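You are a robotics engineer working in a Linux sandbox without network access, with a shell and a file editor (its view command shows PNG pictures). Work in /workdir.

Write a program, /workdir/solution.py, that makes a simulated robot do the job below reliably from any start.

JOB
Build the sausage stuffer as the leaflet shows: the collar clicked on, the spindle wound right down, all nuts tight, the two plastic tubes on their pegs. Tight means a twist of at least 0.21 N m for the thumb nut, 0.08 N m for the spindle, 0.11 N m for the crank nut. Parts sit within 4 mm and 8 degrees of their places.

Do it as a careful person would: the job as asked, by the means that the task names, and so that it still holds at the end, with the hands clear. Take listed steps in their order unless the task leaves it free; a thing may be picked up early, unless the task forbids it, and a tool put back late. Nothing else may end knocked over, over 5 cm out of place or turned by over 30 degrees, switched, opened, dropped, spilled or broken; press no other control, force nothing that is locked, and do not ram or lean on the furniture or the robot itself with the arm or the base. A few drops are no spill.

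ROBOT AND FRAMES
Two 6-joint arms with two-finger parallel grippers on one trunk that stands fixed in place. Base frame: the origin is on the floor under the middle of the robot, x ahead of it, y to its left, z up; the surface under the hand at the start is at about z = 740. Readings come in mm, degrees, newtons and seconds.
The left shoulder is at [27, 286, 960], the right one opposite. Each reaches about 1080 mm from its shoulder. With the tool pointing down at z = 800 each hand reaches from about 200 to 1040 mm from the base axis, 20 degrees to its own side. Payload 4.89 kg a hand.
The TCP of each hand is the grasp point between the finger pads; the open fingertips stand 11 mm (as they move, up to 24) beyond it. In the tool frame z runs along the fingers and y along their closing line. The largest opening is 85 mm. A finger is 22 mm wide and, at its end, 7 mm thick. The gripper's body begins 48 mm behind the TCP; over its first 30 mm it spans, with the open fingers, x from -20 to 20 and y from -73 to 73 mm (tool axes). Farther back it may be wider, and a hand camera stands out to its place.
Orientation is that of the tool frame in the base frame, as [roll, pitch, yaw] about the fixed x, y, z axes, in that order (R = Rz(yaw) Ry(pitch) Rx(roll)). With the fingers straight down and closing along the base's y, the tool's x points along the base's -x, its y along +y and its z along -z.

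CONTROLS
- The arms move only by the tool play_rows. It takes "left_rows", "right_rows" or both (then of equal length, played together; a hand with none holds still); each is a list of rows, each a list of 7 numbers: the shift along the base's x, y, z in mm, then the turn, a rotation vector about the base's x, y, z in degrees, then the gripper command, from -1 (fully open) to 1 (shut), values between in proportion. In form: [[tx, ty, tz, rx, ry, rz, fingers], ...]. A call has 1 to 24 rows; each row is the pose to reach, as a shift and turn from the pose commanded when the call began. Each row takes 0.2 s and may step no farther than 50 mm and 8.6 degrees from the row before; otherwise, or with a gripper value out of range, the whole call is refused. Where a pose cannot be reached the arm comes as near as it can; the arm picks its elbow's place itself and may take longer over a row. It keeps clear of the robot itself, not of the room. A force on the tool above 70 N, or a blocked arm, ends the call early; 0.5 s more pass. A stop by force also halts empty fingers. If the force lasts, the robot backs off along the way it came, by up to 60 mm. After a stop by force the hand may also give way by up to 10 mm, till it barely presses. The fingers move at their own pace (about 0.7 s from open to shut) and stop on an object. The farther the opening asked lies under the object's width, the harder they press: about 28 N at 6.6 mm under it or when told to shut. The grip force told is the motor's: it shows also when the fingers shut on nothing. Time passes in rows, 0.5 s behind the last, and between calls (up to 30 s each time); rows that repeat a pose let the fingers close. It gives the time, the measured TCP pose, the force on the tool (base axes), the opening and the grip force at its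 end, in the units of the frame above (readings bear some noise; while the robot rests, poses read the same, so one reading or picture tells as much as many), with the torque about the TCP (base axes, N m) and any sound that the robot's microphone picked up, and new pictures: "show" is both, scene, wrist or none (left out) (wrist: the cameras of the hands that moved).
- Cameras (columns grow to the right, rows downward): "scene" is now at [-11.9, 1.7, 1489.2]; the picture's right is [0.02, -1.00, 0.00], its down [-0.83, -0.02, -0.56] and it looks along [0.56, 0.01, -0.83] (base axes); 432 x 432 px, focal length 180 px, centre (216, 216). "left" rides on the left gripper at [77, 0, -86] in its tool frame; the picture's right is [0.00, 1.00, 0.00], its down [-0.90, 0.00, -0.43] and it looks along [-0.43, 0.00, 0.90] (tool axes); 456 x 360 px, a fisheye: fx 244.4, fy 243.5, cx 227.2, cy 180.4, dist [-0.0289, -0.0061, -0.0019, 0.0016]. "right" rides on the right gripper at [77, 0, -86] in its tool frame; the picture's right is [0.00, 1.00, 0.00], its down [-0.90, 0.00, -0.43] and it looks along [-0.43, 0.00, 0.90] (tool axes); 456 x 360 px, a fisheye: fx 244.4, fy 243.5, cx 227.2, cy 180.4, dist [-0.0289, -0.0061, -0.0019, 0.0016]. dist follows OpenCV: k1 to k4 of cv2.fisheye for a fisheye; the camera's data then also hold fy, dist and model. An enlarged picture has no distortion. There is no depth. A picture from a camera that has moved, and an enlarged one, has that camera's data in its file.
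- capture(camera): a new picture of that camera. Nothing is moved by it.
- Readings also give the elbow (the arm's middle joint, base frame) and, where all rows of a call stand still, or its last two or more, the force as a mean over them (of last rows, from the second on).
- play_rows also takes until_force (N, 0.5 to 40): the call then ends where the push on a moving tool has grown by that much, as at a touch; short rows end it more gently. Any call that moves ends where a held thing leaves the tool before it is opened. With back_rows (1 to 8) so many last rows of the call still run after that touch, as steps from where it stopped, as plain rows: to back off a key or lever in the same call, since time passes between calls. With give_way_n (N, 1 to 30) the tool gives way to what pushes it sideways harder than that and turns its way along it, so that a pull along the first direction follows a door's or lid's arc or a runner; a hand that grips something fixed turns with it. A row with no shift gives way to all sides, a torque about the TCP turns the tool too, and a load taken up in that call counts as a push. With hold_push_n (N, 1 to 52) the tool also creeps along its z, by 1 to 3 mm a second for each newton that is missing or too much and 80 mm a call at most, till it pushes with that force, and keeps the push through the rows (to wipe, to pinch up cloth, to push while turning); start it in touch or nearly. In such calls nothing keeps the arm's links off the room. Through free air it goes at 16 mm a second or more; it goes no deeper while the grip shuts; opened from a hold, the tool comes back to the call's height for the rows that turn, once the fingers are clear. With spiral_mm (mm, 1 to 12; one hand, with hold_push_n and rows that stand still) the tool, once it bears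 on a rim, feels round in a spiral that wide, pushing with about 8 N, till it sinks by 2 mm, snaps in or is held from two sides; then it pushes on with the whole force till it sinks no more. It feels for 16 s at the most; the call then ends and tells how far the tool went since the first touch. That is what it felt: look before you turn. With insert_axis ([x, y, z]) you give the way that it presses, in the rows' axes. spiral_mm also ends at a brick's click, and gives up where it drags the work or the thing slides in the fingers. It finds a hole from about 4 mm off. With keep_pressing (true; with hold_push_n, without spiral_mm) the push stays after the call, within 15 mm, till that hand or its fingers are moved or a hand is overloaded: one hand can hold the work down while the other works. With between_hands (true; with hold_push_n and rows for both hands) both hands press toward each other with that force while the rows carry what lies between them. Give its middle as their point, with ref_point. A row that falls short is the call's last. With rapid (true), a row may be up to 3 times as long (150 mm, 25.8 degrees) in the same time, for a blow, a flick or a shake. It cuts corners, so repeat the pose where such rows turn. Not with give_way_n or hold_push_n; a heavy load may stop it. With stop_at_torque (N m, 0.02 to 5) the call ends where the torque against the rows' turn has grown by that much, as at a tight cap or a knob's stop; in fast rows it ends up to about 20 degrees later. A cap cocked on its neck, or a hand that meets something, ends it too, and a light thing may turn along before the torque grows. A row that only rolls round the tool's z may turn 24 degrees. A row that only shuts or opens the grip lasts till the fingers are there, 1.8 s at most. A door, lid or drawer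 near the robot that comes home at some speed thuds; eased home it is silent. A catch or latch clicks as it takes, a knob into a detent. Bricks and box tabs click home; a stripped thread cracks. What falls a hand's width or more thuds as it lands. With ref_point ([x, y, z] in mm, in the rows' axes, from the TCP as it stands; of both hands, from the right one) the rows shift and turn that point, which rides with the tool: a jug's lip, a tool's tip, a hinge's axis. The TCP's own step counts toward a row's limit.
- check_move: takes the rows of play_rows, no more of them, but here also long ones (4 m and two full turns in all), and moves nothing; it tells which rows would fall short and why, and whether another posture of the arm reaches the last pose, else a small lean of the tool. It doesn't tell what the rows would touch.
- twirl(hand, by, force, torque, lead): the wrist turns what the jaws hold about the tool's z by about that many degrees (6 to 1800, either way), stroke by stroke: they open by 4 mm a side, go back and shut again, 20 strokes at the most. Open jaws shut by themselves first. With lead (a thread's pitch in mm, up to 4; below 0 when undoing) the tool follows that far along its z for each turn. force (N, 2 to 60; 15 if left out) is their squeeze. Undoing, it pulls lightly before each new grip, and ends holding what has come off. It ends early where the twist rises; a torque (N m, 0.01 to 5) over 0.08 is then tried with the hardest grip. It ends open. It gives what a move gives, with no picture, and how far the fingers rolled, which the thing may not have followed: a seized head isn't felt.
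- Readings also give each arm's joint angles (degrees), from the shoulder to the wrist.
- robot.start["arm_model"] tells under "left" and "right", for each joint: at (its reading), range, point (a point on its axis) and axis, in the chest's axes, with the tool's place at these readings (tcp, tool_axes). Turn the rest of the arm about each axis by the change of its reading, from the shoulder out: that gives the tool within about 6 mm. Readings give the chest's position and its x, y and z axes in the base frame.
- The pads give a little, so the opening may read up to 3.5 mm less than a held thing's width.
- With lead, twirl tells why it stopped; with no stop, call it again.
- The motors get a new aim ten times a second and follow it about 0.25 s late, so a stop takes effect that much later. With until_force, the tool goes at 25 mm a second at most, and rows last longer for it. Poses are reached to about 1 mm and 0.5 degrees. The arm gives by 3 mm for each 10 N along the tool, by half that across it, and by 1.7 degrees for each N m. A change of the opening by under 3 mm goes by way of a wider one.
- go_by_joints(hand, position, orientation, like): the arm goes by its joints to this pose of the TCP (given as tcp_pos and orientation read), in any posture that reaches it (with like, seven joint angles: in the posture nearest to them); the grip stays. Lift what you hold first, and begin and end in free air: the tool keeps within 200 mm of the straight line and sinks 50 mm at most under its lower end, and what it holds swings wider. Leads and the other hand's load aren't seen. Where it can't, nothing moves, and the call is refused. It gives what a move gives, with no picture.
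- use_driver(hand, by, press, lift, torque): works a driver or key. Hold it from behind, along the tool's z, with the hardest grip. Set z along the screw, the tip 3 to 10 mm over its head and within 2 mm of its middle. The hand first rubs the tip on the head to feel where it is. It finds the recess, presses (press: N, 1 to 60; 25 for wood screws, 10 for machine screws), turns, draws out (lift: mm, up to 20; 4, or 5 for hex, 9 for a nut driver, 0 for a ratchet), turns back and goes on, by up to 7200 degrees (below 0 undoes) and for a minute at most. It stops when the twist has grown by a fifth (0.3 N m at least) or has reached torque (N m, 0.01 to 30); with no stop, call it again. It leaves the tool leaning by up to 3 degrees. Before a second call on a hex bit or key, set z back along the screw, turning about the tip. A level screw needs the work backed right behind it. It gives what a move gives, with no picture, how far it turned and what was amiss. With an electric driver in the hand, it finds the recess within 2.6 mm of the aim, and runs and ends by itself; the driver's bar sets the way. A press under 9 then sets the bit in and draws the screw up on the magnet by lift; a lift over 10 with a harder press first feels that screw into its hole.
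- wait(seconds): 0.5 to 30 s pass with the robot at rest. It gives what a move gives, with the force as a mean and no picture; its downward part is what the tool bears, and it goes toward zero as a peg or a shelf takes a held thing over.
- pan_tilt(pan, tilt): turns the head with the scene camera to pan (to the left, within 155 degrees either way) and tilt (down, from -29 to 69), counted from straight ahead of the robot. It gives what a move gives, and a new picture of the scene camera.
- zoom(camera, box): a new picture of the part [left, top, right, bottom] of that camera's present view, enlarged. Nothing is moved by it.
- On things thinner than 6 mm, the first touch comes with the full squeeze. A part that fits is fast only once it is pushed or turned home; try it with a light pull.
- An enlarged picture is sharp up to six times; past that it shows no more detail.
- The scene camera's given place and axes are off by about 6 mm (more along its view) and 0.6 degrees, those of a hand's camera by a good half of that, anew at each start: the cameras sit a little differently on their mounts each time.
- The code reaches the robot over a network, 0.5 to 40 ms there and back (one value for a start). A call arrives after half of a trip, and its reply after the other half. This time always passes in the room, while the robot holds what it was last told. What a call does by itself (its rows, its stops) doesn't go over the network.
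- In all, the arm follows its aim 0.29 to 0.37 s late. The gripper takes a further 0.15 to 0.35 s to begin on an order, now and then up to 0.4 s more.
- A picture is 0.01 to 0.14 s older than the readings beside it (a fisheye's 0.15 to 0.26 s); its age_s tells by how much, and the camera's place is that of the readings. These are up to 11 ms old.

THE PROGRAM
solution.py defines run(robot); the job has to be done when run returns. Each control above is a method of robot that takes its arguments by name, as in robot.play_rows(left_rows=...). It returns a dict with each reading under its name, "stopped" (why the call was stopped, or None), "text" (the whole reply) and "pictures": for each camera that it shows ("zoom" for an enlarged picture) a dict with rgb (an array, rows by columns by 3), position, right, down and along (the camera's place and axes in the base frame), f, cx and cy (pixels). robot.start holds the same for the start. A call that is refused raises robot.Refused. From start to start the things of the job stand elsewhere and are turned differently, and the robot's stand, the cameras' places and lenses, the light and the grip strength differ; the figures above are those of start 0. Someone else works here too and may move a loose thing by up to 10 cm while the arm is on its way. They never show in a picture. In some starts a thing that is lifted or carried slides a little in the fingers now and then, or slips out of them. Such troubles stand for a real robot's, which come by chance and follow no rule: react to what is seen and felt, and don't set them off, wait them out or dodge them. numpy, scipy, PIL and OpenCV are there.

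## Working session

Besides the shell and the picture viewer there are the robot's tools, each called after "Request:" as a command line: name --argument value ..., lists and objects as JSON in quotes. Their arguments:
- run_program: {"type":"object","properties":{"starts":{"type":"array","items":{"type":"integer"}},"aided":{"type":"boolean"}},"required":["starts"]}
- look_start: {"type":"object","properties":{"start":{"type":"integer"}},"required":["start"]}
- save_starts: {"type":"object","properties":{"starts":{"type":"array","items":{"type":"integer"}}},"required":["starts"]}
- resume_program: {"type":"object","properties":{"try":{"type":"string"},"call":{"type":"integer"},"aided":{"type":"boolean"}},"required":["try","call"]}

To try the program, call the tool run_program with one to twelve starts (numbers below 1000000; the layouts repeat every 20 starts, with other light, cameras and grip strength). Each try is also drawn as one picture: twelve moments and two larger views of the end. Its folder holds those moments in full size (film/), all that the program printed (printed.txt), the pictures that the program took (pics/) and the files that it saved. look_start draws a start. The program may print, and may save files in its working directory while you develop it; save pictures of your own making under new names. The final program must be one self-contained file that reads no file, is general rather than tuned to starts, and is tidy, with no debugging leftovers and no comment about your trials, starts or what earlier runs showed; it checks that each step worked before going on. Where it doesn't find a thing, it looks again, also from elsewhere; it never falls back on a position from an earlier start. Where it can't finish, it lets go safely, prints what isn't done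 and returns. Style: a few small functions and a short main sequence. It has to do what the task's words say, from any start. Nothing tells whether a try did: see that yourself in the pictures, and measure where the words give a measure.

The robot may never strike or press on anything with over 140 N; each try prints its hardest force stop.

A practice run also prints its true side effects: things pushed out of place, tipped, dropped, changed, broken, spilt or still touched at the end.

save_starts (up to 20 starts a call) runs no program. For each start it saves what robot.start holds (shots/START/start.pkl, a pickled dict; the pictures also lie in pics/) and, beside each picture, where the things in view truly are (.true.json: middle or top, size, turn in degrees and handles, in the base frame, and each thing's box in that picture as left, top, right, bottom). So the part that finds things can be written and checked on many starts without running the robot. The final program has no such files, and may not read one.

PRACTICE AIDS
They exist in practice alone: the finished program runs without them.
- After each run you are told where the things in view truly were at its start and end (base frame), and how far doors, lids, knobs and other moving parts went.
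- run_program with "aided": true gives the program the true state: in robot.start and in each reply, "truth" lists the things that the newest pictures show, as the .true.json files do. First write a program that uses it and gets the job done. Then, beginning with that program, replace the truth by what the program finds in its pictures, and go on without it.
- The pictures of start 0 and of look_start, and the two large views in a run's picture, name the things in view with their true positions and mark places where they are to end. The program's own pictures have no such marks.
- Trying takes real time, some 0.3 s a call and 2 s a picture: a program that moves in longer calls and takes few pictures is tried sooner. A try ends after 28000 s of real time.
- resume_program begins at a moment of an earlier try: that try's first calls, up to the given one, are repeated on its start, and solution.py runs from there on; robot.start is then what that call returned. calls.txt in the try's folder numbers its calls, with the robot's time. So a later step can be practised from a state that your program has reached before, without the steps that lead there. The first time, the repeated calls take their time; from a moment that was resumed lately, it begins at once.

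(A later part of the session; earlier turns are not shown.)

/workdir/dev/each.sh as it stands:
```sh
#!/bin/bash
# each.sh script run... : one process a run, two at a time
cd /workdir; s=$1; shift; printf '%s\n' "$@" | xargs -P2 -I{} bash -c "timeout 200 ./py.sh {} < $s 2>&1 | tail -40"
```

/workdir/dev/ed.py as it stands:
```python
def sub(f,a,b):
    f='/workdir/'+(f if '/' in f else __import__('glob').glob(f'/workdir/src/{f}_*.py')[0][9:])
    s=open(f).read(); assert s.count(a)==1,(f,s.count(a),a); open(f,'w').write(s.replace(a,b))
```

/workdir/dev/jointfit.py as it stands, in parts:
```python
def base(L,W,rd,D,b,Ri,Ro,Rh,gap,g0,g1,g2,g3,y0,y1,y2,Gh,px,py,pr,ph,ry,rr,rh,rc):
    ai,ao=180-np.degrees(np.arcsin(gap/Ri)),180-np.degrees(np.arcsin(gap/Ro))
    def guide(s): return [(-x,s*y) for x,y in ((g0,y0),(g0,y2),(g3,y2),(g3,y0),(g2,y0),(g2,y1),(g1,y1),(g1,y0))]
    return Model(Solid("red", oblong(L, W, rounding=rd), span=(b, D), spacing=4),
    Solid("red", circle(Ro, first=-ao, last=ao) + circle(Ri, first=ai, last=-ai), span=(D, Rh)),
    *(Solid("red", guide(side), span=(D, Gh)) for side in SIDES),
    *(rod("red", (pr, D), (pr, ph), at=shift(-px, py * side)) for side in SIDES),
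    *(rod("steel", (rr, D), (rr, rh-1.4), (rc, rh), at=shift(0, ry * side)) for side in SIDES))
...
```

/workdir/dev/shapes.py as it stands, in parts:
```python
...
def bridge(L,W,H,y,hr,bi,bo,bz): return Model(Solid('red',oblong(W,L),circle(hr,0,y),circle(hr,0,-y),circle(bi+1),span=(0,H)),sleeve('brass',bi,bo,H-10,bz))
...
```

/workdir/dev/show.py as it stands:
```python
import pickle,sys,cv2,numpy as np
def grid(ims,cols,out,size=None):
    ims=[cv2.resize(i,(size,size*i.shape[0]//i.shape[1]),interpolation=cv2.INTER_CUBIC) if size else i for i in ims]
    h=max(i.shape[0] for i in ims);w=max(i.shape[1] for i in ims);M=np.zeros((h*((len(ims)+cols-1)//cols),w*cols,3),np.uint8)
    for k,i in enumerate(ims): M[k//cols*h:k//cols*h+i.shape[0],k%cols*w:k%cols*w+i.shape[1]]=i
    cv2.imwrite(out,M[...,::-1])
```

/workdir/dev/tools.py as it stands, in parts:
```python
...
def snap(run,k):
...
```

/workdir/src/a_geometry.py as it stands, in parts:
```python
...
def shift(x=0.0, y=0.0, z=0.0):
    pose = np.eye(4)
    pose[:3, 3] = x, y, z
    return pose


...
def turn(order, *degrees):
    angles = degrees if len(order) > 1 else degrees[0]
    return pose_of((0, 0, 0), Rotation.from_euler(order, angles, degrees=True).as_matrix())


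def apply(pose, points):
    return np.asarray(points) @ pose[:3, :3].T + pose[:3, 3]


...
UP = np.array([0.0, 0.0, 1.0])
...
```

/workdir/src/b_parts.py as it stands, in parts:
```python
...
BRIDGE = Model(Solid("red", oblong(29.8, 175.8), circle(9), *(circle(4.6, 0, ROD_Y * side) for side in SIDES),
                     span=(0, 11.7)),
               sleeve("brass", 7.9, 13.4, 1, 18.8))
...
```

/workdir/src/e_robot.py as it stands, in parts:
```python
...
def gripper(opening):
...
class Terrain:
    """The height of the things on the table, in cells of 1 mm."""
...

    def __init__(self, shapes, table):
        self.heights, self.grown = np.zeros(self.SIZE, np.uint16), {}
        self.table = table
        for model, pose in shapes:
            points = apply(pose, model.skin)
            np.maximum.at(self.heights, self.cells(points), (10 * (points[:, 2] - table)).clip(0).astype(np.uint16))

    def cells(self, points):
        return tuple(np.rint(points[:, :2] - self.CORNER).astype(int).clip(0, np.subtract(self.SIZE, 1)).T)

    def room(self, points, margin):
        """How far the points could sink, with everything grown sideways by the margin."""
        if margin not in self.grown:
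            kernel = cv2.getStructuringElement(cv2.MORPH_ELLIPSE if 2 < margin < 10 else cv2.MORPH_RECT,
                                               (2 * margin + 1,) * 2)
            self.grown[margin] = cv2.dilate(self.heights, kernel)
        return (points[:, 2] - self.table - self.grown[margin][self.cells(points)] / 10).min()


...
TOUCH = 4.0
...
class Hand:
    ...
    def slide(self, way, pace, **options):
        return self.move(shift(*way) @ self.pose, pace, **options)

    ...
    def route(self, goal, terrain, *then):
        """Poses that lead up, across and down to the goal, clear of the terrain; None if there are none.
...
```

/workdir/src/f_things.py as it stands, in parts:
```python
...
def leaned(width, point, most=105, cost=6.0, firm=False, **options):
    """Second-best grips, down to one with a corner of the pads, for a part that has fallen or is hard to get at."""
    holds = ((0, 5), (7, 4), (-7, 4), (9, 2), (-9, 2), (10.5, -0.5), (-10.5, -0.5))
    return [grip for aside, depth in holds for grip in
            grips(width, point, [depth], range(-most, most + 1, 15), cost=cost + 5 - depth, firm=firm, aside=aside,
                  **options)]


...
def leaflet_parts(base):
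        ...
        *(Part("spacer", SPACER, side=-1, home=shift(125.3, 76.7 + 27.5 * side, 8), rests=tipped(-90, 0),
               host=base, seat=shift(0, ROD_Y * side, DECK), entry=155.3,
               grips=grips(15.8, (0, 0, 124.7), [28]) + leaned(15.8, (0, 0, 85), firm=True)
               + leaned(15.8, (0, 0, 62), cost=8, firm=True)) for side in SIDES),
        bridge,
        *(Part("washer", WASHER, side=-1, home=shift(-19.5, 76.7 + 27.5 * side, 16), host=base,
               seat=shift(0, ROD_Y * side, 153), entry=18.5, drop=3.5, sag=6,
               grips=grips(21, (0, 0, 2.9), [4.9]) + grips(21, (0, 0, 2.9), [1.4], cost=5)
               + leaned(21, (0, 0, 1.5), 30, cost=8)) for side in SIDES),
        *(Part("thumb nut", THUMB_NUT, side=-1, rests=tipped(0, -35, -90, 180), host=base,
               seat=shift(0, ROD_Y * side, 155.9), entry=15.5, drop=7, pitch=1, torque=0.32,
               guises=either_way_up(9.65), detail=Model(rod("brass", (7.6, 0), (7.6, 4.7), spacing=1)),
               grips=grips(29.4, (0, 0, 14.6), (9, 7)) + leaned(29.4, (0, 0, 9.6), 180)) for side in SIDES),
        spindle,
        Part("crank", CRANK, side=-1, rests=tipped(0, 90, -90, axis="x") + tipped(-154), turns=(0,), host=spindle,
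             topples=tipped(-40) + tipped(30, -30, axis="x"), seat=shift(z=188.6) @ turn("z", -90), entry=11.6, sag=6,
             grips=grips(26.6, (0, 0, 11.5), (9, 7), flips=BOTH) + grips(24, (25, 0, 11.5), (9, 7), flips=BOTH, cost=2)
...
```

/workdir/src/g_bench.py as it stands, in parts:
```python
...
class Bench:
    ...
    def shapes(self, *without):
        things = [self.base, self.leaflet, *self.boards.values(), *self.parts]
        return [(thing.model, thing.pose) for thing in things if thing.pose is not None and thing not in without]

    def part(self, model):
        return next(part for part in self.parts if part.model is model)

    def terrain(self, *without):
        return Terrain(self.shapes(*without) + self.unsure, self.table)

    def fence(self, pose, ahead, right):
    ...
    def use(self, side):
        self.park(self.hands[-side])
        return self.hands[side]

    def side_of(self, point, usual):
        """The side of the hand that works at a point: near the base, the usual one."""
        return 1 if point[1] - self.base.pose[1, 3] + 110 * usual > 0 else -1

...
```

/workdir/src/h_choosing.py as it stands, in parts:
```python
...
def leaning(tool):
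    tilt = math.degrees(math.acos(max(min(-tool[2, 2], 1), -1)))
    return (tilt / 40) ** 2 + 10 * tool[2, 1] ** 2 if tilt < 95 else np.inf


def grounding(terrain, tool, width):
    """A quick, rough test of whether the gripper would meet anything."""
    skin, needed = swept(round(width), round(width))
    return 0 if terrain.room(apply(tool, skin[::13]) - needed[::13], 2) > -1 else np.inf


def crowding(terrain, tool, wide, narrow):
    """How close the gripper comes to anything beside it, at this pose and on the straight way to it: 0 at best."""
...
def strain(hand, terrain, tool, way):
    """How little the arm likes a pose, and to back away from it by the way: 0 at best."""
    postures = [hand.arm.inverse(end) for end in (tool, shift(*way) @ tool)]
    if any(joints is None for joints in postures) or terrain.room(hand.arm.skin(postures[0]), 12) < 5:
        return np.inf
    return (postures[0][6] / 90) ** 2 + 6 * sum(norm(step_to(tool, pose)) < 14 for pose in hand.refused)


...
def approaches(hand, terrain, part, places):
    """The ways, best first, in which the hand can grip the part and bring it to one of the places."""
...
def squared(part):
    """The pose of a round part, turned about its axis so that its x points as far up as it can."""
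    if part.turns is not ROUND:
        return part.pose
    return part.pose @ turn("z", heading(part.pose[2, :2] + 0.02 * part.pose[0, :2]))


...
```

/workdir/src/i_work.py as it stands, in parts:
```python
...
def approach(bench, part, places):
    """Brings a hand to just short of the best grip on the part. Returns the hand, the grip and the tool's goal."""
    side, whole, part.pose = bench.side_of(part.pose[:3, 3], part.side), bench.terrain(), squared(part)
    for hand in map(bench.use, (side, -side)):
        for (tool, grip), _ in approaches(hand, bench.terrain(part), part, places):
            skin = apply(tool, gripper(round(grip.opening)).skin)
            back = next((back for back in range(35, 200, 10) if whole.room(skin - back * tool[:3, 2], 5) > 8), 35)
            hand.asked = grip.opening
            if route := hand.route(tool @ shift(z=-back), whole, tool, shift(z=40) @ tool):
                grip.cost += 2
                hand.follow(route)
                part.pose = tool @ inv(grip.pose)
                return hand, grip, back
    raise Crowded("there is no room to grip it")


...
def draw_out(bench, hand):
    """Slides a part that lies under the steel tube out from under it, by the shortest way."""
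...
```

```bash
cd /workdir && for r in 033_start529 033_start532; do echo == $r; awk '/===== 16/,/===== 17/' runs/$r/log.txt | cut -c1-170 | awk '/fitted/{ if ($0 ~ /sup 0\.[5-9]/ || n++<9) print; next} {print}' | grep -vE "fit#.*(measure|<listcomp>)" | head -60; done
```

```text
== 033_start529
 594 1447.8 ===== 16 crank nut
 594 1447.8 > locate crank nut
 596 1453.3     16r [-185.3 -319.7 -225.6   -0.1    0.   -26.2] r  -> [ 357.7 -359.4  886.4] F [-0.4 -0.1 -0.3] w 40.5 0.1  left_mean force: [0.25, -0.04, 0.0] right_mean
 599 1457.8     18r [  2.6 -14.6   0.6   0.2   0.3  90.2] r  -> [ 359.9 -371.9  887.5] F [-0.3 -0.5  0.5] w 40.5 0.0  left_mean force: [0.17, -0.12, 0.07] right_mean forc
 600 1457.8 > take crank nut
 600 1457.8 > approach crank nut
 601 1457.8     check right hand would fall short: row 12 (row 12: the arm would meet the robot's body; short by 36.0 mm and 2.0 deg
 603 1463.8     15r [  3.7   7.5 -80.1 -12.1  24.3 -58.2] r  -> [ 363.8 -366.3  807.3] F [0.1 0.4 0.8] w 40.5 0.1  left_mean force: [-0.11, -0.15, -0.01] right_mean force
 603 1463.8 grip cost 9.0 lean 4 open 40 back 35 room 12 right
 604 1463.8 fit#384 take CRANK_NUT sup 0.74 moved [-0.2 -0.  -0.   0.  -0.1  0. ] at [ 370.  -364.9  744.8] tilt 26.0
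 604 1463.8 fit#385 take CRANK_NUT sup 0.55 moved [-0.1  0.1  0.2 -0.1 -0.8  1.3] at [ 370.1 -364.9  745. ] tilt 26.7
 605 1466.6     9r [ -3.2   2.  -35.8   0.   -0.8   1.2] r {'until_force': 4.0} -> [ 360.4 -363.9  772.3] F [-0.1 -0.1 -1. ] w 40.5 0.0  
 606 1469.0     2r [0. 0. 0. 0. 0. 0.] r  -> [ 360.4 -363.9  772.2] F [-0.8  0.1 -0.1] w 25.8 38.2  left_mean force: [0.1, -0.08, -0.06] right_mean force: [-0.14, 0.04, -
 606 1469.0 > put
 606 1469.0 > hover
 606 1469.0 > draw_out
 607 1470.7     4r [ 0.  0. 30.  0.  0.  0.] r  -> [ 360.4 -363.8  801.7] F [ 0.2 -0.1 -0.7] w 25.8 38.4  
 609 1474.8     16r [ 96.2  60.4  16.8  18.1  22.2 -70.7] r  -> [ 457.9 -303.3  819.7] F [ 0.2 -1.   0.3] w 25.8 38.6  left_mean force: [-0.18, 0.2, -0.01] right_mean for
 610 1474.8 fit#386 fitted CRANK_NUT sup 0.50 moved [-0.4  0.3 -0.6  0.8 -0.1  0.2] at [ 456.6 -299.6  790.5] tilt 0.9
 610 1474.8 fit#387 fitted CRANK_NUT sup 0.42 moved [-0.2  0.2  0.5  1.2 -0.1  0.5] at [ 456.7 -299.6  787.5] tilt 1.3
 610 1474.8 fit#388 fitted CRANK_NUT sup 0.48 moved [-0.3  0.1  0.6 -0.9 -1.2  1. ] at [ 456.7 -299.8  783.7] tilt 1.4
 610 1474.8 fit#389 fitted CRANK_NUT sup 0.32 moved [ 0.1 -0.1  0.7  1.3 -0.4  0.7] at [ 457.1 -300.   779.8] tilt 1.4
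 610 1474.8 fit#390 fitted CRANK_NUT sup 0.30 moved [ 0.5 -0.2 -0.   1.9 -0.   0.5] at [ 457.5 -300.1  775. ] tilt 2.0
 610 1474.8 fit#391 fitted CRANK_NUT sup 0.35 moved [-0.1 -0.6 -0.1 -1.6 -0.7  0.1] at [ 456.8 -300.5  770.9] tilt 1.7
 610 1474.8 fit#392 fitted CRANK_NUT sup 0.36 moved [-0.4 -0.5  0.2 -0.5 -0.1  0.1] at [ 456.6 -300.4  767.2] tilt 0.4
 610 1474.8 fit#393 fitted CRANK_NUT sup 0.31 moved [ 0.  -0.7 -0.4 -0.9 -0.7  0.5] at [ 457.  -300.6  762.6] tilt 1.0
 610 1474.8 fit#394 fitted CRANK_NUT sup 0.26 moved [-0.2 -0.1 -0.6  0.3 -0.2  0.4] at [ 458.7 -307.2  800.8] tilt 55.6
 610 1474.8 fit#395 fitted CRANK_NUT sup 0.30 moved [-0.2  0.1  0.1  1.9  1.  -0.8] at [ 458.6 -306.6  799.7] tilt 45.8
 610 1474.8 fit#399 fitted CRANK_NUT sup 0.54 moved [-0.6  0.7 -0.6  1.9  1.2 -0.6] at [ 457.2 -302.2  792.5] tilt 13.8
 610 1474.8 fit#400 fitted CRANK_NUT sup 0.58 moved [-0.1 -0.7 -1.5 -3.7 -1.   0. ] at [ 457.3 -302.1  790.5] tilt 11.7
 610 1474.8 fit#412 fitted CRANK_NUT sup 0.64 moved [-0.6  1.2  0.9  8.3  1.7  0.7] at [ 457.6 -303.   790.4] tilt 15.5
 610 1474.8 fit#413 fitted CRANK_NUT sup 0.65 moved [-0.3  0.1  1.7  1.8 -0.   0.6] at [ 457.5 -302.9  789.8] tilt 14.2
 610 1474.8 fit#414 fitted CRANK_NUT sup 0.54 moved [-0.2 -0.4  1.3 -0.9 -0.8  0.7] at [ 457.2 -301.9  788.3] tilt 9.0
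 610 1474.8 fit#441 fitted CRANK_NUT sup 0.52 moved [-0.3 -0.5  0.8  1.4  0.   0.4] at [ 457.5 -303.4  779. ] tilt 14.5
 610 1474.8 TROUBLE hover it has swung in the fingers
 610 1474.8 > recover
 611 1481.4     2r [0. 0. 0. 0. 0. 0.] l  -> [ 398.9  520.1 1088.9] F [-0.2 -0.2 -0.1] w 46.9 0.1  left_mean force: [0.02, 0.09, 0.02] right_mean force: [-0.01, 0.2, -0.1
 611 1481.4 > put
 611 1481.4 > hover
 613 1483.8     7r [ 0.3 -4.2 -1.1 13.6  4.2 -0.6] r  -> [ 458.2 -308.2  817.8] F [-0.1 -0.1  0. ] w 25.8 37.9  left_mean force: [-0.25, 0.0, 0.09] right_mean force: [-0.
 614 1483.8 fit#478 fitted CRANK_NUT sup 0.65 moved [ 0.1 -0.   0.5  0.3 -0.9  0.7] at [ 455.7 -300.8  789.5] tilt 0.8
 614 1483.8 fit#479 fitted CRANK_NUT sup 0.65 moved [ 0.1 -0.   0.5  0.1 -0.5  0.5] at [ 455.7 -300.8  785.5] tilt 0.4
 614 1483.8 fit#480 fitted CRANK_NUT sup 0.50 moved [ 0.1 -0.   0.6  0.4 -0.9  0.8] at [ 455.6 -300.8  781.6] tilt 0.8
 615 1486.4     7r [  0.3   0.9 -32.7  -0.3   0.7  -0.8] r {'until_force': 4.0} -> [ 457.2 -306.   784.6] F [-1.  -0.3  0.5] w 25.8 38.5  
 616 1487.4     1r [ 1.2 -1.3  0.5  0.   0.   0. ] r {'until_force': 4.0} -> [ 458.3 -308.   784.8] F [-1.   0.2  0.5] w 25.8 38.4  
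 617 1488.3     1r [0.1 0.7 0.3 0.  0.  0. ] r {'until_force': 4.0} -> [ 458.3 -307.1  784.9] F [ 0.2  0.1 -0.1] w 25.8 38.2  
 617 1488.3 place [ 455.7 -300.   746.8] ASIDE 11 lean 44 misfit 0.2 0.2
 617 1488.3 > feed
 618 1490.2     6r [ 0.   0.  -8.8  0.   0.   0. ] r {'until_force': 4.0} -> [ 459.3 -307.3  777.8] F [-0.1  0.4  3.2] w 25.8 38.0  
 619 1491.4     4r [ 0.   0.  -5.2  0.   0.   0. ] r {'until_force': 4.0} -> [ 459.4 -307.4  777.8] F [-0.1 -0.4  0.7] w 25.8 38.3 STOP stopped in row 3 (right hand): the
 619 1491.4 fed to 2.7
 620 1492.9     2r [0. 0. 0. 0. 0. 0.] r  -> [ 459.4 -307.4  777.8] F [-0.5  0.4 -0.3] w 33.1 0.1  left_mean force: [-0.05, 0.04, -0.14] right_mean force: [-0.01, -0.18, 
 621 1494.2     3r [  6.4 -23.5  25.2   0.    0.    0. ] r  -> [ 464.6 -329.7  803.4] F [ 0.  -0.8  0.3] w 33.1 0.0  
 623 1500.0     24r [ 68.1 305.  260.4 -36.5 -62.8  79.7] r  -> [ 534.6  -25.8 1062.1] F [-1.   0.4 -0.4] w 40.6 0.1  left_mean force: [-0.23, 0.26, 0.09] right_mean forc
 626 1504.5     18r [ 32.7 -20.6   1.7   0.2   0.1  90.1] r  -> [ 565.7  -46.2 1064.8] F [-0.3 -0.5 -0.5] w 40.6 0.1  left_mean force: [-0.03, 0.12, -0.05] right_mean for
 627 1504.5 > locate crank nut
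 629 1509.7     14r [-111.9 -264.8 -175.5    0.    -0.1  -21.7] r  -> [ 453.  -309.6  889.1] F [-0.2  0.1  0.1] w 40.6 0.2  left_mean force: [-0.11, 0.14, 0.07] right_mea
 632 1514.2     18r [ -8.2  11.6   0.2   0.1  -0.1 -90.1] r  -> [ 446.1 -299.3  890. ] F [ 0.1 -0.4  0.2] w 40.6 0.0  left_mean force: [0.08, 0.16, 0.01] right_mean force
 633 1514.2 > take crank nut
 633 1514.2 > approach crank nut
== 033_start532
 599 1398.4 ===== 16 crank nut
 599 1398.4 > locate crank nut
 601 1403.7     16r [ -97.7 -296.6 -226.8   -0.1    0.1  -28.3] r  -> [ 357.7 -343.3  885.7] F [-0.5 -0.3  0.5] w 39.6 0.1  left_mean force: [-0.11, 0.04, -0.36] right_me
 604 1408.1     18r [  0.8 -15.3  -0.1   0.2   0.3  89.9] r  -> [ 357.2 -358.2  885.7] F [-0.1  0.   0. ] w 39.6 0.1  left_mean force: [0.2, -0.14, 0.09] right_mean force
 605 1408.1 > take crank nut
 605 1408.1 > approach crank nut
 606 1408.1     check right hand would fall short: row 12 (row 12: the arm would meet the robot's body; short by 22.0 mm and 0.0 deg
 608 1414.1     14r [  8.    9.4 -78.3 -15.3  26.  -54. ] r  -> [ 365.4 -348.1  806.7] F [-0.3  0.4  0.4] w 39.6 0.1  left_mean force: [0.01, -0.23, -0.14] right_mean for
 608 1414.1 grip cost 9.0 lean 7 open 40 back 35 room 12 right
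 609 1414.1 fit#386 take CRANK_NUT sup 0.70 moved [-0.2 -0.  -0.   0.  -0.1  0. ] at [ 368.4 -348.6  744.6] tilt 23.1
 609 1414.1 fit#387 take CRANK_NUT sup 0.58 moved [-0.1 -0.1  0.3  0.2 -0.8  0. ] at [ 368.5 -348.7  744.9] tilt 23.7
 610 1417.1     10r [ -5.   -1.1 -34.9   0.4  -0.9  -0.2] r {'until_force': 4.0} -> [ 359.9 -349.8  772.6] F [-0.1  0.5  0. ] w 39.6 0.1  
 611 1418.7     2r [0. 0. 0. 0. 0. 0.] r  -> [ 359.9 -349.8  772.5] F [-0.5 -0.8 -0.7] w 26.0 35.6  left_mean force: [0.06, -0.02, -0.1] right_mean force: [-0.16, -0.07, 
 611 1418.7 > put
 611 1418.7 > hover
 611 1418.7 > draw_out
 612 1420.2     4r [ 0.  0. 30.  0.  0.  0.] r  -> [ 360.3 -349.7  802.6] F [ 0.1 -0.2  0. ] w 26.0 35.3  
 614 1424.2     16r [103.4  -2.3  16.1  15.1  20.9 -76.1] r  -> [ 464.7 -352.6  818.2] F [0.  0.4 0.4] w 26.0 35.4  left_mean force: [-0.04, -0.08, 0.14] right_mean force
 615 1424.2 fit#388 fitted CRANK_NUT sup 0.48 moved [ 0.3 -0.3 -0.7 -2.3 -1.2  0.5] at [ 464.2 -349.7  788.7] tilt 2.7
 615 1424.2 fit#389 fitted CRANK_NUT sup 0.51 moved [ 0.2 -0.1  0.9 -0.7 -0.6  0.4] at [ 464.1 -349.6  786.3] tilt 1.0
 615 1424.2 fit#390 fitted CRANK_NUT sup 0.45 moved [ 0.  -0.4 -0.1 -2.4 -0.2 -0.7] at [ 464.  -349.9  781.4] tilt 2.4
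 615 1424.2 fit#391 fitted CRANK_NUT sup 0.41 moved [ 0.  -0.4  0.6 -2.  -0.4 -0.1] at [ 464.  -349.9  778.1] tilt 2.0
 615 1424.2 fit#392 fitted CRANK_NUT sup 0.38 moved [-0.  -0.5  0.3 -1.5 -0.2 -0.1] at [ 464.  -350.   773.8] tilt 1.5
 615 1424.2 fit#393 fitted CRANK_NUT sup 0.36 moved [ 0.1 -0.5  0.6 -1.   0.1 -0.3] at [ 464.1 -349.9  770. ] tilt 0.9
 615 1424.2 fit#394 fitted CRANK_NUT sup 0.31 moved [ 0.  -0.7 -0.1 -0.3 -0.4  0.4] at [ 464.  -350.1  765.4] tilt 0.7
 615 1424.2 fit#395 fitted CRANK_NUT sup 0.24 moved [-0.  -0.6  0.2  0.3  0.3 -0.2] at [ 464.  -350.1  761.6] tilt 0.3
 615 1424.2 fit#396 fitted CRANK_NUT sup 0.28 moved [ 0.1 -0.3 -0.6 -0.2 -0.3  0.4] at [ 466.  -357.   799.5] tilt 56.2
 615 1424.2 fit#397 fitted CRANK_NUT sup 0.26 moved [0.  0.1 0.3 2.2 0.4 0.3] at [ 465.8 -356.2  798.5] tilt 45.8
 615 1424.2 fit#401 fitted CRANK_NUT sup 0.70 moved [-0.   0.3 -2.6  1.7  0.5 -0. ] at [ 464.7 -352.3  789.1] tilt 14.2
 615 1424.2 fit#402 fitted CRANK_NUT sup 0.69 moved [ 0.3 -0.9 -1.9 -4.3 -1.1 -0.1] at [ 464.7 -352.   788.5] tilt 12.4
 615 1424.2 fit#403 fitted CRANK_NUT sup 0.53 moved [ 0.4 -1.5 -0.2 -6.7 -1.8 -0.1] at [ 463.9 -349.2  788.5] tilt 1.1
 615 1424.2 fit#414 fitted CRANK_NUT sup 0.69 moved [-0.3  1.2  0.6  8.5  2.2  0.1] at [ 464.9 -352.6  788.6] tilt 15.2
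 615 1424.2 fit#415 fitted CRANK_NUT sup 0.72 moved [ 0.   0.1  1.5  1.7  0.5 -0. ] at [ 464.8 -352.5  788.2] tilt 14.3
 615 1424.2 fit#416 fitted CRANK_NUT sup 0.59 moved [ 0.2 -0.4  1.5 -1.1 -0.4  0.1] at [ 464.6 -351.5  787. ] tilt 9.2
 615 1424.2 TROUBLE hover it has swung in the fingers
 615 1424.2 > recover
 616 1429.9     2r [0. 0. 0. 0. 0. 0.] l  -> [ 400.1  520.2 1089.2] F [-0.5  0.  -0.3] w 47.1 0.1  left_mean force: [-0.14, -0.12, -0.05] right_mean force: [-0.09, -0.02,
 616 1429.9 > put
 616 1429.9 > hover
 618 1434.1     17r [ 5.2  3.6  0.6  8.1 10.7 74.8] r  -> [ 469.  -348.5  818.8] F [-0.5  0.3  0.1] w 26.0 35.0  left_mean force: [0.01, 0.01, 0.22] right_mean force: [0.
 619 1434.1 fit#480 fitted CRANK_NUT sup 0.66 moved [ 0.4  0.1 -0.2 -0.6 -1.7 -0.5] at [ 462.3 -348.3  789.8] tilt 1.5
 619 1434.1 fit#481 fitted CRANK_NUT sup 0.61 moved [ 0.5  0.1 -0.4 -0.4 -1.5 -0.3] at [ 462.4 -348.3  785.6] tilt 1.3
 619 1434.1 fit#482 fitted CRANK_NUT sup 0.57 moved [ 0.6  0.1  2.4 -0.2 -1.9 -0.2] at [ 462.5 -348.3  784.4] tilt 1.7
 620 1436.6     7r [  1.3  -0.9 -33.    0.6   1.4   0.7] r {'until_force': 4.0} -> [ 471.  -349.6  785.6] F [-0.4 -0.5 -0.4] w 26.0 35.6  
 621 1437.4     1r [-0.9  0.2  0.3  0.   0.   0. ] r {'until_force': 4.0} -> [ 470.  -349.4  785.7] F [ 0.2 -0.4 -0.5] w 26.0 35.4  
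 621 1437.4 place [ 462.9 -348.9  747. ] ASIDE 12 lean 44 misfit 0.1 0.4
 621 1437.4 > feed
 622 1439.2     6r [ 0.   0.  -8.8  0.   0.   0. ] r {'until_force': 4.0} -> [ 469.5 -349.5  777.8] F [-0.5  0.3  1.3] w 26.0 35.8  
 623 1440.3     3r [ 0.   0.  -4.4  0.   0.   0. ] r {'until_force': 4.0} -> [ 469.6 -349.5  777.8] F [ 0.   0.2 -0.2] w 26.0 35.0 STOP stopped in row 3 (right hand): the
 623 1440.3 fed to 1.9
 624 1441.7     2r [0. 0. 0. 0. 0. 0.] r  -> [ 469.6 -349.5  777.8] F [-0.3 -0.9 -0.2] w 32.8 0.0  left_mean force: [0.06, 0.09, 0.3] right_mean force: [0.22, 0.01, 0.15]
 625 1442.9     3r [24.2  0.1 25.3  0.   0.   0. ] r  -> [ 493.9 -348.9  803.2] F [ 0.4  0.7 -0.2] w 32.8 0.0  
 627 1448.6     23r [ -4.8 243.8 261.4  58.6 -45.7  90. ] r  -> [ 489.6 -104.5 1064.7] F [ 0.7 -0.4 -0.1] w 40.1 0.0  left_mean force: [-0.04, -0.07, -0.15] right_mean fo
 630 1453.0     18r [-35.5  22.5  -0.1   0.1  -0.5 -89.6] r  -> [ 453.3  -82.5 1063.6] F [-0.8 -0.5  0.9] w 40.1 0.0  left_mean force: [-0.01, -0.01, 0.27] right_mean for
 631 1453.0 > locate crank nut
 633 1457.7     13r [  -1.5 -262.2 -173.8    0.2   -0.   -29.3] r  -> [ 450.  -343.7  890.5] F [ 0.  -0.6  0.4] w 40.1 0.0  left_mean force: [0.21, -0.25, -0.32] right_me
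 636 1462.1     18r [  8.6 -16.3  -0.7   0.2   0.1  89.8] r  -> [ 461.1 -360.7  889.8] F [ 0.6  0.7 -0.1] w 40.1 0.0  left_mean force: [-0.06, 0.03, -0.19] right_mean for
 637 1462.1 > take crank nut
 637 1462.1 > approach crank nut
 639 1466.9     16r [  1.7  11.8 -79.  -15.7  19.8 -72.4] r  -> [ 462.7 -348.8  811. ] F [ 0.2 -0.3 -0.1] w 40.1 0.1  left_mean force: [-0.18, -0.07, 0.04] right_mean for
```

```bash
cd /workdir && cat src/b_parts.py && cat > dev/t_deck2.py <<'EOF'
K=11; most=int(sys.argv[1]); b=snap('033_start530',K); part=b.parts[K]
class Cave(Terrain):
    def __init__(s,shapes,table):
        super().__init__(shapes,table)
        class M: pass
        low=[]
        for m,p in shapes:
            q=apply(p,m.skin); o=M(); o.skin=q[q[:,2]<table+135]; low.append((o,np.eye(4)))
        s.floor=Terrain(low,table)
    def room(s,pts,margin):
        lo=pts[:,2]<s.table+125
        return min(s.floor.room(pts[lo],margin) if lo.any() else 999,super().room(pts[~lo],margin) if (~lo).any() else 999)
ter=b.terrain(part); cave=Cave(b.shapes(part),b.table); rng=np.random.default_rng(1)
def feasible(t,gs):
    for a in part.turns:
        tw=part.pose@turn('z',a)
        for g in gs:
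            T=tw@g.pose
            if leaning(T)<np.inf and grounding(t,T,g.opening)==0 and crowding(t,T,g.opening,g.width)<np.inf and any(strain(h,t,T,60*UP)<np.inf for h in b.hands.values()): return 1
    return 0
gs=[g for g in part.grips+leaned(21,(0,0,1.5),most,cost=8) if g.opening-g.width<8]
res=[];t0=time.time()
while len(res)<70 and time.time()-t0<170:
    x,y=rng.uniform(-112,112),rng.uniform(-118,118); on=abs(x)<90 and abs(y)<96
    part.pose=b.base.pose@shift(x,y,16 if on else 0)
    if cave.floor.room(apply(part.pose,part.model.skin),1)<-0.6: continue
    f=feasible(ter,gs); c=f or feasible(cave,gs)
    res.append((round(x),round(y),on,f,c))
print(most,part.name,len(res),'deck',sum(r[2] for r in res),'none',sum(not r[3] for r in res),'none even in cave',sum(not r[4] for r in res))
print([(r[0],r[1],'cave' if r[4] else 'NO') for r in res if not r[3]])
EOF
timeout 550 dev/each.sh dev/t_deck2.py 45 75
```

```text
# ---------------------------------------------------------------- the things of the job

DECK = 16.0
ROD_Y = 74.0
SIDES = (1, -1)
SPOUTWARD = turn("y", -90)


def tube(colour, radius):
    return Model(Solid(colour, [(11.3, 0), (17.8, 0), (17.8, 2.8), (13.8, 2.8), (13.8, 22.8), (radius, 32.8),
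                                (radius, 84.7), (radius - 1.5, 84.7), (radius - 1.5, 32.8), (11.3, 22)]))


def guide(side):
    return [(x, side * y) for x, y in ((-63.9, 22.2), (-63.9, 33.7), (-51.4, 33.7), (-51.4, 22.2), (-54.8, 22.2),
                                       (-54.8, 30.6), (-60.5, 30.6), (-60.5, 22.2))]


def board(rails, *holders):
    return Model(Solid("wood", oblong(320, 278.5, rounding=8), span=(0, 8), spacing=4), *holders,
                 *(block("wood", length, 7, x, y + apart * side, 8, 16, spacing=3)
                   for length, x, y, apart in rails for side in SIDES))


BASE = Model(
    Solid("red", oblong(183, 195.1, rounding=14), span=(0.5, DECK), spacing=4),
    Solid("red", circle(51.05, first=-166.4, last=166.4) + circle(46, first=164.9, last=-164.9), span=(DECK, 32.2)),
    *(Solid("red", guide(side), span=(DECK, 36)) for side in SIDES),
    *(rod("red", (10.5, DECK), (10.5, 31.3), at=shift(-68, 73 * side)) for side in SIDES),
    *(rod("steel", (3.9, DECK), (3.9, 169.8), (3, 171.2), at=shift(0, ROD_Y * side)) for side in SIDES))
BARREL = Model(Solid("steel", [(0, 0), (45, 0), (45, 84.7), (43, 84.7), (43, 2.5), (0, 2.5)], spacing=3),
               sleeve("steel", 8.9, 10.2, 44, 71.2, at=shift(z=17.7) @ SPOUTWARD))
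STEEL_TUBE, WHITE_TUBE, BLACK_TUBE = tube("steel", 10), tube("white", 7.4), tube("black", 5.05)
FORK = Model(Solid("black", [(-29.4, 0), (-14.9, 0), (-14.9, 34.2), (14.9, 34.2), (14.9, 0), (29.4, 0), (29.4, 57.6),
                             (-29.4, 57.6)], span=(-1.85, 1.85), at=turn("xyz", 90, 0, 90)))
PISTON = Model(rod("white", (40.9, 0), (40.9, 7.4), (33, 7.4), (33, 15), (7.85, 15), (7.85, 90.5), (6.9, 91.6)))
SEAL = Model(sleeve("blue", 33.7, 41.2, 0, 7.8))
PLATE = Model(Solid("steel", [(9, 0), (38.6, 0), (38.6, 2.7), (13.85, 2.7), (13.85, 17.8), (9, 17.8)]))
COLLAR = Model(sleeve("black", 8.55, 13.3, 0, 13.6, spacing=1.5))
SPACER = Model(sleeve("steel", 4.75, 7.9, 0, 124.7))
BRIDGE = Model(Solid("red", oblong(29.8, 175.8), circle(9), *(circle(4.6, 0, ROD_Y * side) for side in SIDES),
                     span=(0, 11.7)),
               sleeve("brass", 7.9, 13.4, 1, 18.8))
WASHER = Model(sleeve("steel", 5.1, 10.5, 0, 2.9, spacing=1.2))
THUMB_NUT = Model(Solid("brass", [(4.75, 0), (7.6, 0), (7.6, 4.7), (14.7, 4.7), (14.7, 14.6), (4.75, 14.6)],
                        spacing=1.5))
SPINDLE = Model(rod("steel", (6.1, 0), (6.8, 3), (6.8, 62.1), (15, 62.1), (15, 74.3), (14.05, 75)),
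                rod("steel", (2.8, 86.6), (2.8, 95.9), (2, 96.9), spacing=1.2))
SQUARE = Model(Solid("steel", oblong(9.6, 9.6), span=(75, 86.6), spacing=1))
CRANK = Model(Solid("red", circle(6.3, -7.5, 7, 86, 180) + circle(6.3, -7.5, -7, 180, 274)
                    + circle(7, 62.5, -2.3, -86, 0) + circle(7, 62.5, 2.3, 0, 86),
                    oblong(11.6, 11.6), span=(0, 11.5), spacing=1.5),
              rod("black", (6.3, 11.5), (8.4, 23.2), (9.2, 41.6), (8.4, 43.7), (7, 45.2), at=shift(60.2)))
CRANK_NUT = Model(rod("black", (13, 0), (12.9, 13.6), (11.3, 15.8), spacing=1.5))
LEFT_BOARD = board([(92, -93.2, 73.8, 29.7), (73, 9.4, 73.8, 25.2)], block("wood", 7, 16, -118, -106, 8, 15),
                   *(block("wood", 9, 4, -49, -106 + 13.5 * side, 8, 12) for side in SIDES),
                   *(block("wood", 6, 12, 21 + 5.5 * side, y, 8, 20) for y in (-64, -108) for side in SIDES))
RIGHT_BOARD = board([(30, -19.8, 76.7, 27.5), (41, 50.8, 34.2, 44.9), (34, -23.5, -65.1, 25)],
                    *(rod("wood", (9.5, 8), (9.5, 24), at=shift(125.1, y)) for y in (-35.4, -105.2)),
                    *(rod("wood", (3.5, 8), (3.5, 24), at=shift(125.3, 76.7 + 27.5 * side)) for side in SIDES),
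                    sleeve("wood", 7.6, 13, 8, 32.8, at=shift(45.5, -105.5)))
LEAFLET = Model(Solid("white", oblong(424, 304, 0, 152), span=(-2, 0), at=turn("xyz", 60, 0, -90), spacing=6))
45 washer 70 deck 50 none 13 none even in cave 9
[(-38, 68, 'cave'), (28, 65, 'NO'), (36, -60, 'cave'), (19, 80, 'cave'), (-25, 112, 'NO'), (-31, 62, 'NO'), (-80, 51, 'NO'), (54, 36, 'NO'), (-77, -27, 'NO'), (-82, -27, 'NO'), (-34, 60, 'cave'), (27, -59, 'NO'), (-97, -106, 'NO')]
75 washer 70 deck 50 none 12 none even in cave 9
[(28, 65, 'NO'), (36, -60, 'cave'), (19, 80, 'cave'), (-25, 112, 'NO'), (-31, 62, 'NO'), (-80, 51, 'NO'), (54, 36, 'NO'), (-77, -27, 'NO'), (-82, -27, 'NO'), (-34, 60, 'cave'), (27, -59, 'NO'), (-97, -106, 'NO')]
```

```bash
cd /workdir && cp -r src src_033 && python3 - <<'EOF'
import sys; sys.path.insert(0,'dev')
from ed import sub
sub('e','''    def __init__(self, shapes, table):
        self.heights, self.grown = np.zeros(self.SIZE, np.uint16), {}
        self.table = table
        for model, pose in shapes:
            points = apply(pose, model.skin)
''','''    def __init__(self, shapes, table, ceiling=np.inf):
        self.heights, self.grown = np.zeros(self.SIZE, np.uint16), {}
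        self.table = table
        for model, pose in shapes:
            points = apply(pose, model.skin)
            points = points[points[:, 2] < table + ceiling]
''')
sub('e','''        return (points[:, 2] - self.table - self.grown[margin][self.cells(points)] / 10).min()
''','''        return (points[:, 2] - self.table - self.grown[margin][self.cells(points)] / 10).min(initial=np.inf)


class Underpass(Terrain):
    """The terrain with the space under the bridge left open."""

    def __init__(self, shapes, table):
        super().__init__(shapes, table)
        self.floor = Terrain(shapes, table, 135)

    def room(self, points, margin):
        low = points[:, 2] < self.table + 125
        return min(self.floor.room(points[low], margin), super().room(points[~low], margin))
''')
sub('g','''    def terrain(self, *without):
        return Terrain(self.shapes(*without) + self.unsure, self.table)
''','''    def terrain(self, *without, kind=Terrain):
        return kind(self.shapes(*without) + self.unsure, self.table)
''')
sub('f','leaned(21, (0, 0, 1.5), 30, cost=8)','leaned(21, (0, 0, 1.5), 60, cost=8)')
sub('i','''    side, whole, part.pose = bench.side_of(part.pose[:3, 3], part.side), bench.terrain(), squared(part)
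    for hand in map(bench.use, (side, -side)):
        for (tool, grip), _ in approaches(hand, bench.terrain(part), part, places):
            skin = apply(tool, gripper(round(grip.opening)).skin)
            back = next((back for back in range(35, 200, 10) if whole.room(skin - back * tool[:3, 2], 5) > 8), 35)
            hand.asked = grip.opening
            if route := hand.route(tool @ shift(z=-back), whole, tool, shift(z=40) @ tool):
''','''    usual, whole, part.pose = bench.side_of(part.pose[:3, 3], part.side), bench.terrain(), squared(part)
    for kind, side in itertools.product((Terrain, Underpass), (usual, -usual)):
        hand = bench.use(side)
        for (tool, grip), _ in approaches(hand, bench.terrain(part, kind=kind), part, places):
            skin = apply(tool, gripper(round(grip.opening)).skin)
            back = next((back for back in range(35, 200, 10) if whole.room(skin - back * tool[:3, 2], 5) > 8), None)
            hand.asked = grip.opening
            if back and (route := hand.route(tool @ shift(z=-back), whole, tool, shift(z=40) @ tool)):
''')
EOF
grep -h "grip cost" runs/03*/log.txt runs/027*/log.txt | awk '{print $7, $11}' | sort -n | uniq -c | awk '$2>50' | head -40; cat dev/tools.py | head -60
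```

```text
import pickle,sys,time,glob
sys.path.insert(0,'/workdir/dev')
from show import grid
np.set_printoptions(precision=2,suppress=True,linewidth=170)
def overlay(view,shapes,scale=2,others=(),col=(0,255,0),crop=None):
    im=cv2.resize(view.rgb,None,fx=scale,fy=scale,interpolation=cv2.INTER_CUBIC)
    allp=[]
    for m,p in shapes:
        pts,_=visible_contour(m,p,view,[s for s in [*shapes,*others] if s[1] is not p],most=3000)
        px=(view.project(apply(p,pts))+.5)*scale-.5; allp.append(px)
        for u,v in px: cv2.circle(im,(int(round(u*8)),int(round(v*8))),6,col,-1,cv2.LINE_AA,3)
    if crop and len(np.vstack(allp)):
        a=np.vstack(allp); c=(a.min(0)+a.max(0))/2; h=int((a.max(0)-a.min(0)).max()/2*crop)+4
        im=cv2.getRectSubPix(im,(2*h,2*h),(float(c[0]),float(c[1])))
    return im
def ortho(view,T,w,h,res=4,step=10):
    """picture of the plane z=0 of frame T; x to the right, y up; grid ticks"""
    xs=np.arange(w[0],w[1],1/res); ys=np.arange(h[1],h[0],-1/res); X,Y=np.meshgrid(xs,ys)
    px=view.project(apply(T,np.stack([X,Y,0*X],-1))).astype(np.float32)
    im=cv2.remap(view.rgb,px,None,cv2.INTER_CUBIC).copy()
    for x in range(int(np.ceil(w[0]/step))*step,int(w[1]),step):
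        u=int((x-w[0])*res); cv2.putText(im,str(x),(u-8,10),0,.33,(255,255,255),1,cv2.LINE_AA)
        for y in range(int(np.ceil(h[0]/step))*step,int(h[1]),step):
            v=int((h[1]-y)*res); cv2.drawMarker(im,(u,v),(0,255,255),cv2.MARKER_CROSS,3)
            cv2.putText(im,str(y),(0,v+3),0,.33,(255,255,255),1,cv2.LINE_AA)
    return im
def PP(T): return f"{T[:3,3]} rpy {Rotation.from_matrix(T[:3,:3]).as_euler('xyz',degrees=True)}"
from scipy.spatial import cKDTree
def shapefit(build,prm,groups,reaches=(3,2,1.2,.7,.5,.4),fixed=(),cams=None,focal=False,verbose=True):
    """groups: list of dict(pose,views,slack,others). cams: {name: correction} refined if given (view.hand, view.given)"""
    prm=dict(prm); keys=[k for k in prm if k not in fixed]; p0=dict(prm)
    for g in groups: g['start']=g['pose']
    names=list(cams) if cams else []; fs={n:0. for n in names}
    n=len(keys)+6*len(groups)+7*len(names)
    for reach in reaches:
      for it in range(2):
        m=build(**prm); ms=[build(**{**prm,k:prm[k]+.1}) for k in keys]
        H=np.zeros((n,n)); b=np.zeros(n); W=[]
        for i,k in enumerate(keys): H[i,i]+=1/2**2; b[i]+=(p0[k]-prm[k])/2**2
        for gi,g in enumerate(groups):
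            o=len(keys)+6*gi; S=np.diag(1/np.array(g.get('slack',FREE),float)**2); H[o:o+6,o:o+6]+=S; b[o:o+6]+=S@step_to(g['pose'],g['start'])
            T=g['pose']
            for v in g['views']:
                pts,tan=visible_contour(m,T,v,g.get('others',()),most=3000)
                if len(pts)<8: continue
                pts=apply(T,pts); tan=tan@T[:3,:3].T
                ac,gap,w=v.find_edges(pts,tan,reach); J=np.zeros((len(pts),n)); W.append(w)
                for i,mm in enumerate(ms):
                    q,qt=mm.contour(T,v.eye)
                    _,j=cKDTree(np.hstack([q,5*qt])).query(np.hstack([pts,5*tan])); d=q[j]-pts
                    mt=unit(qt[j]+tan); d=d-mt*(d*mt).sum(1,keepdims=True)
                    J[:,i]=np.clip((d*ac).sum(1)/.1,-2,2)*(norm(d,axis=1)<.4)
                J[:,o:o+6]=lever(pts,ac,T[:3,3])
                if cams:
                    c=len(keys)+6*len(groups)+7*names.index(v.hand)
                    J[:,c:c+6]=-lever(apply(inv(v.given),pts),ac@v.given[:3,:3],cams[v.hand][:3,3])
                    if focal: J[:,c+6]=.01*(apply(inv(v.pose),pts)[:,:2]*(ac@v.pose[:3,:3])[:,:2]).sum(1)
                H+=J.T*w@J/reach**2; b+=J.T@(w*gap)/reach**2
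        st=np.linalg.solve(H+1e-2*np.eye(n),b)
        for i,k in enumerate(keys): prm[k]+=st[i]
```

```bash
cd /workdir && grep -h "grip cost" runs/03*/log.txt runs/027*/log.txt runs/026*/log.txt runs/025*/log.txt | awk '$7>50 {print $7, $11}' | sort -n | uniq -c | tr '\n' ';'; echo; grep -n "def snap" -A22 dev/tools.py
```

```text
118:def snap(run,k):
119-    s=pickle.load(open(f'/workdir/runs/{run}/snaps.pkl','rb'))[k]; st=s['start']
120-    st={**st,'pictures':{n:{**p,'rgb':np.zeros((360,456,3),np.uint8)} for n,p in st['pictures'].items()}}
121-    b=Bench(FakeRobot(st)); s=s['state']; b.table=s['table']; b.unsure=[]
122-    for t,p in zip((b.base,b.leaflet,b.boards[1],b.boards[-1]),s['poses']): t.pose=p
123-    for t,(p,d) in zip(b.parts,s['parts']): t.pose,t.placed=p,d
124-    for k,(e,w) in s['hands'].items(): b.hands[k].error,b.hands[k].white=e,w
125-    return b
```

```bash
cd /workdir && grep -h "grip cost" runs/03*/log.txt | head -3; grep -h "grip cost" runs/03*/log.txt runs/027*/log.txt runs/026*/log.txt runs/025*/log.txt | awk '{print int($7/10)*10, $11}' | sort -n | uniq -c | tr '\n' ';'
```

```text
  68  145.6 grip cost 2.0 lean 0 open 18 back 35 room 12 left
  98  198.8 grip cost 2.0 lean 1 open 34 back 35 room 12 left
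 127  245.3 grip cost 2.0 lean 0 open 73 back 35 room 12 left
   1142 0 35;      1 0 45;      3 0 75;     61 10 35;     18 20 35;     30 30 35;     16 40 35;
```

```bash
cd /workdir && python3 - <<'EOF'
import sys; sys.path.insert(0,'dev')
from ed import sub
sub('i','''def hover(bench, hand, places):
''','''def back_out(bench, hand):
    """Draws the hand back, the way it came, until neither it nor its load is under the bridge."""
    roof = Terrain([(part.model, part.pose) for part in bench.parts if part.model is BRIDGE and part.placed],
                   bench.table)
    ways = (way for way in range(0, 200, 10) if roof.room(hand.skin(hand.pose @ shift(z=-way)), 8) > -20)
    if way := next(ways, 0):
        hand.slide(-way * hand.pose[:3, 2], 5, until_force=TOUCH)


def hover(bench, hand, places):
''')
sub('i','''        draw_out(bench, hand)
        hand.follow''','''        draw_out(bench, hand)
        back_out(bench, hand)
        hand.follow''')
EOF
sed -n 95,118p dev/tools.py; cat dev/t_drop.py | head -40; cat dev/x_waggle.py
```

```text
    mk=functools.cache(lambda i,mk=mk:mk(vs[i]))
    for f in F: f['get']=lambda f=f:[mk(i) for i in f['views']]; f['m']=globals().get(f['model']); f['o']=[(globals()[n],q) for n,q in f['others'] if n!='?']
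    return F
def showfits(run,ids,cols=6,size=300,key='pose',name='v/a.png'):
    ims=[]
    for k in ids:
        f=fits(run)[k]
        for v in f['get']():
            im=cv2.resize(overlay(v,[(f['m'],f[key])],others=f['o'],scale=2),(size,size),interpolation=cv2.INTER_AREA); cv2.putText(im,f"{k} {f['caller']} {f['support']:.2f}",(3,14),0,.5,(255,255,0),1,cv2.LINE_AA); ims.append(im)
    save(ims,cols,name)
FOUND_ORDER={'left':[None,None,0,3,4,5,1,2,6],'right':[None,None,9,15,7,8,18,12,13,16,10,11,17,14]}
class FakeRobot:
    Refused=KeyError
    def __init__(s,st): s.start=st
@functools.cache
def FOUND(): return {**pickle.load(open('/workdir/dev/found0.pkl','rb')),**pickle.load(open('/workdir/dev/found10.pkl','rb'))}
def layout(i):
    d=SET()[i]; b=Bench(FakeRobot(d['start'])); b.unsure=[]
    b.base.pose=d['left']['base']; b.table=b.base.pose[2,3]
    for n,s in (('left',1),('right',-1)):
        L=FOUND()[i,n]; dz=shift(z=b.table-d[n]['base'][2,3]); b.leaflet.pose=dz@L[0]; b.boards[s].pose=dz@L[1]
        for k,p in zip(FOUND_ORDER[n][2:],L[2:]): b.parts[k].pose=dz@p@(shift(z=-4.7) if k in (12,13) else np.eye(4))
    return b
def snap(run,k):
import collections
def blocked(T):
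    w=apply(T,(0,0,-250)); return w[0]<335 and 290<abs(w[1])<530 and T[2,3]<800
rng=np.random.default_rng(int(sys.argv[1])); N=int(sys.argv[2]) if len(sys.argv)>2 else 60
KS=eval(sys.argv[3]) if len(sys.argv)>3 else [1,2,2,3,4,5,6,7,9,10,12,12,14,15,16,17,18]
for n in range(N):
    i=rng.integers(20); b=layout(i); k=rng.choice(KS)
    for p in b.parts[:k]: p.pose=seats(b,p)[0].pose; p.placed=True
    p=b.parts[k]; r=rng.integers(len(p.rests)); origin=p.pose[:3,3].copy(); ter=b.terrain(p)
    if r==0 and rng.random()<.6: r=rng.integers(len(p.rests))
    for _ in range(200):
        xy=origin[:2]+rng.random()*.5*(b.base.pose[:2,3]-origin[:2])+rng.normal(size=2)*45
        T=shift(*xy,b.table)@turn('z',rng.random()*360)@resting(p.model,p.rests[r]); pts=apply(T,p.model.skin)
        lift=-ter.room(pts,2); gaps=pts[:,2]+lift-b.table-ter.grown[2][ter.cells(pts)]/10
        low=pts[:,2]<pts[:,2].min()+.3
        if lift<9 and gaps[low].max()<.6 and xy[0]>b.boards[p.side].pose[0,3]-190: break
    else: continue
    p.pose=shift(z=lift)@T; out=[]; t0=time.process_time(); res='LOOP'
    for rnd in range(5):
        places=seats(b,p)+sidings(b,p); p.pose=squared(p); side=b.side_of(p.pose[:3,3],p.side); got=None
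        for s in (side,-side):
            h=b.hands[s]; got=next(((T,g,c) for (T,g),c in approaches(h,b.terrain(p),p,places) if not blocked(T)),None)
            if got: break
        if not got:
            nb=neighbours(b,p)
            if nb: out.append('(rm %s)'%nb[0].name); nb[0].pose=None; continue
            res='NOGRIP'; break
        T,g,c=got; ter=b.terrain(p)
        (U,pl),c2=next(destinations(h,ter,g,inv(g.pose),places)); p.pose=pl.pose
        out.append(f"g{g.cost:.0f} {angle(T[:3,2],-UP):.0f}>{angle(U[:3,2],-UP):.0f}"+('' if pl.final else ' t%.0f'%angle(pl.pose[:3,2],UP)))
        if pl.final: res='ok'; break
        if any(abs(t[2,:3]@pl.pose[2,:3]-1)<1e-4 for t in p.topples): p.pose=shift(*apply(pl.pose,p.model.middle)[:2],b.table+8)@turn('z',heading(pl.pose[:,0]))
    print(res,p.name,'tilt %.0f'%angle(p.rests[r][:3,2],UP),'lay',i,xy.round(),'z%.0f'%lift,'cpu %.0f'%(time.process_time()-t0),' | '.join(out),flush=True)
_is_seated=is_seated; _forced=[]
def is_seated(bench,part):
    r=_is_seated(bench,part)
    if part.model is SEAL and r and not _forced and int(bench.base.pose[0,3])%2:
        _forced.append(1); log('FORCED waggle'); return False
    return r
```

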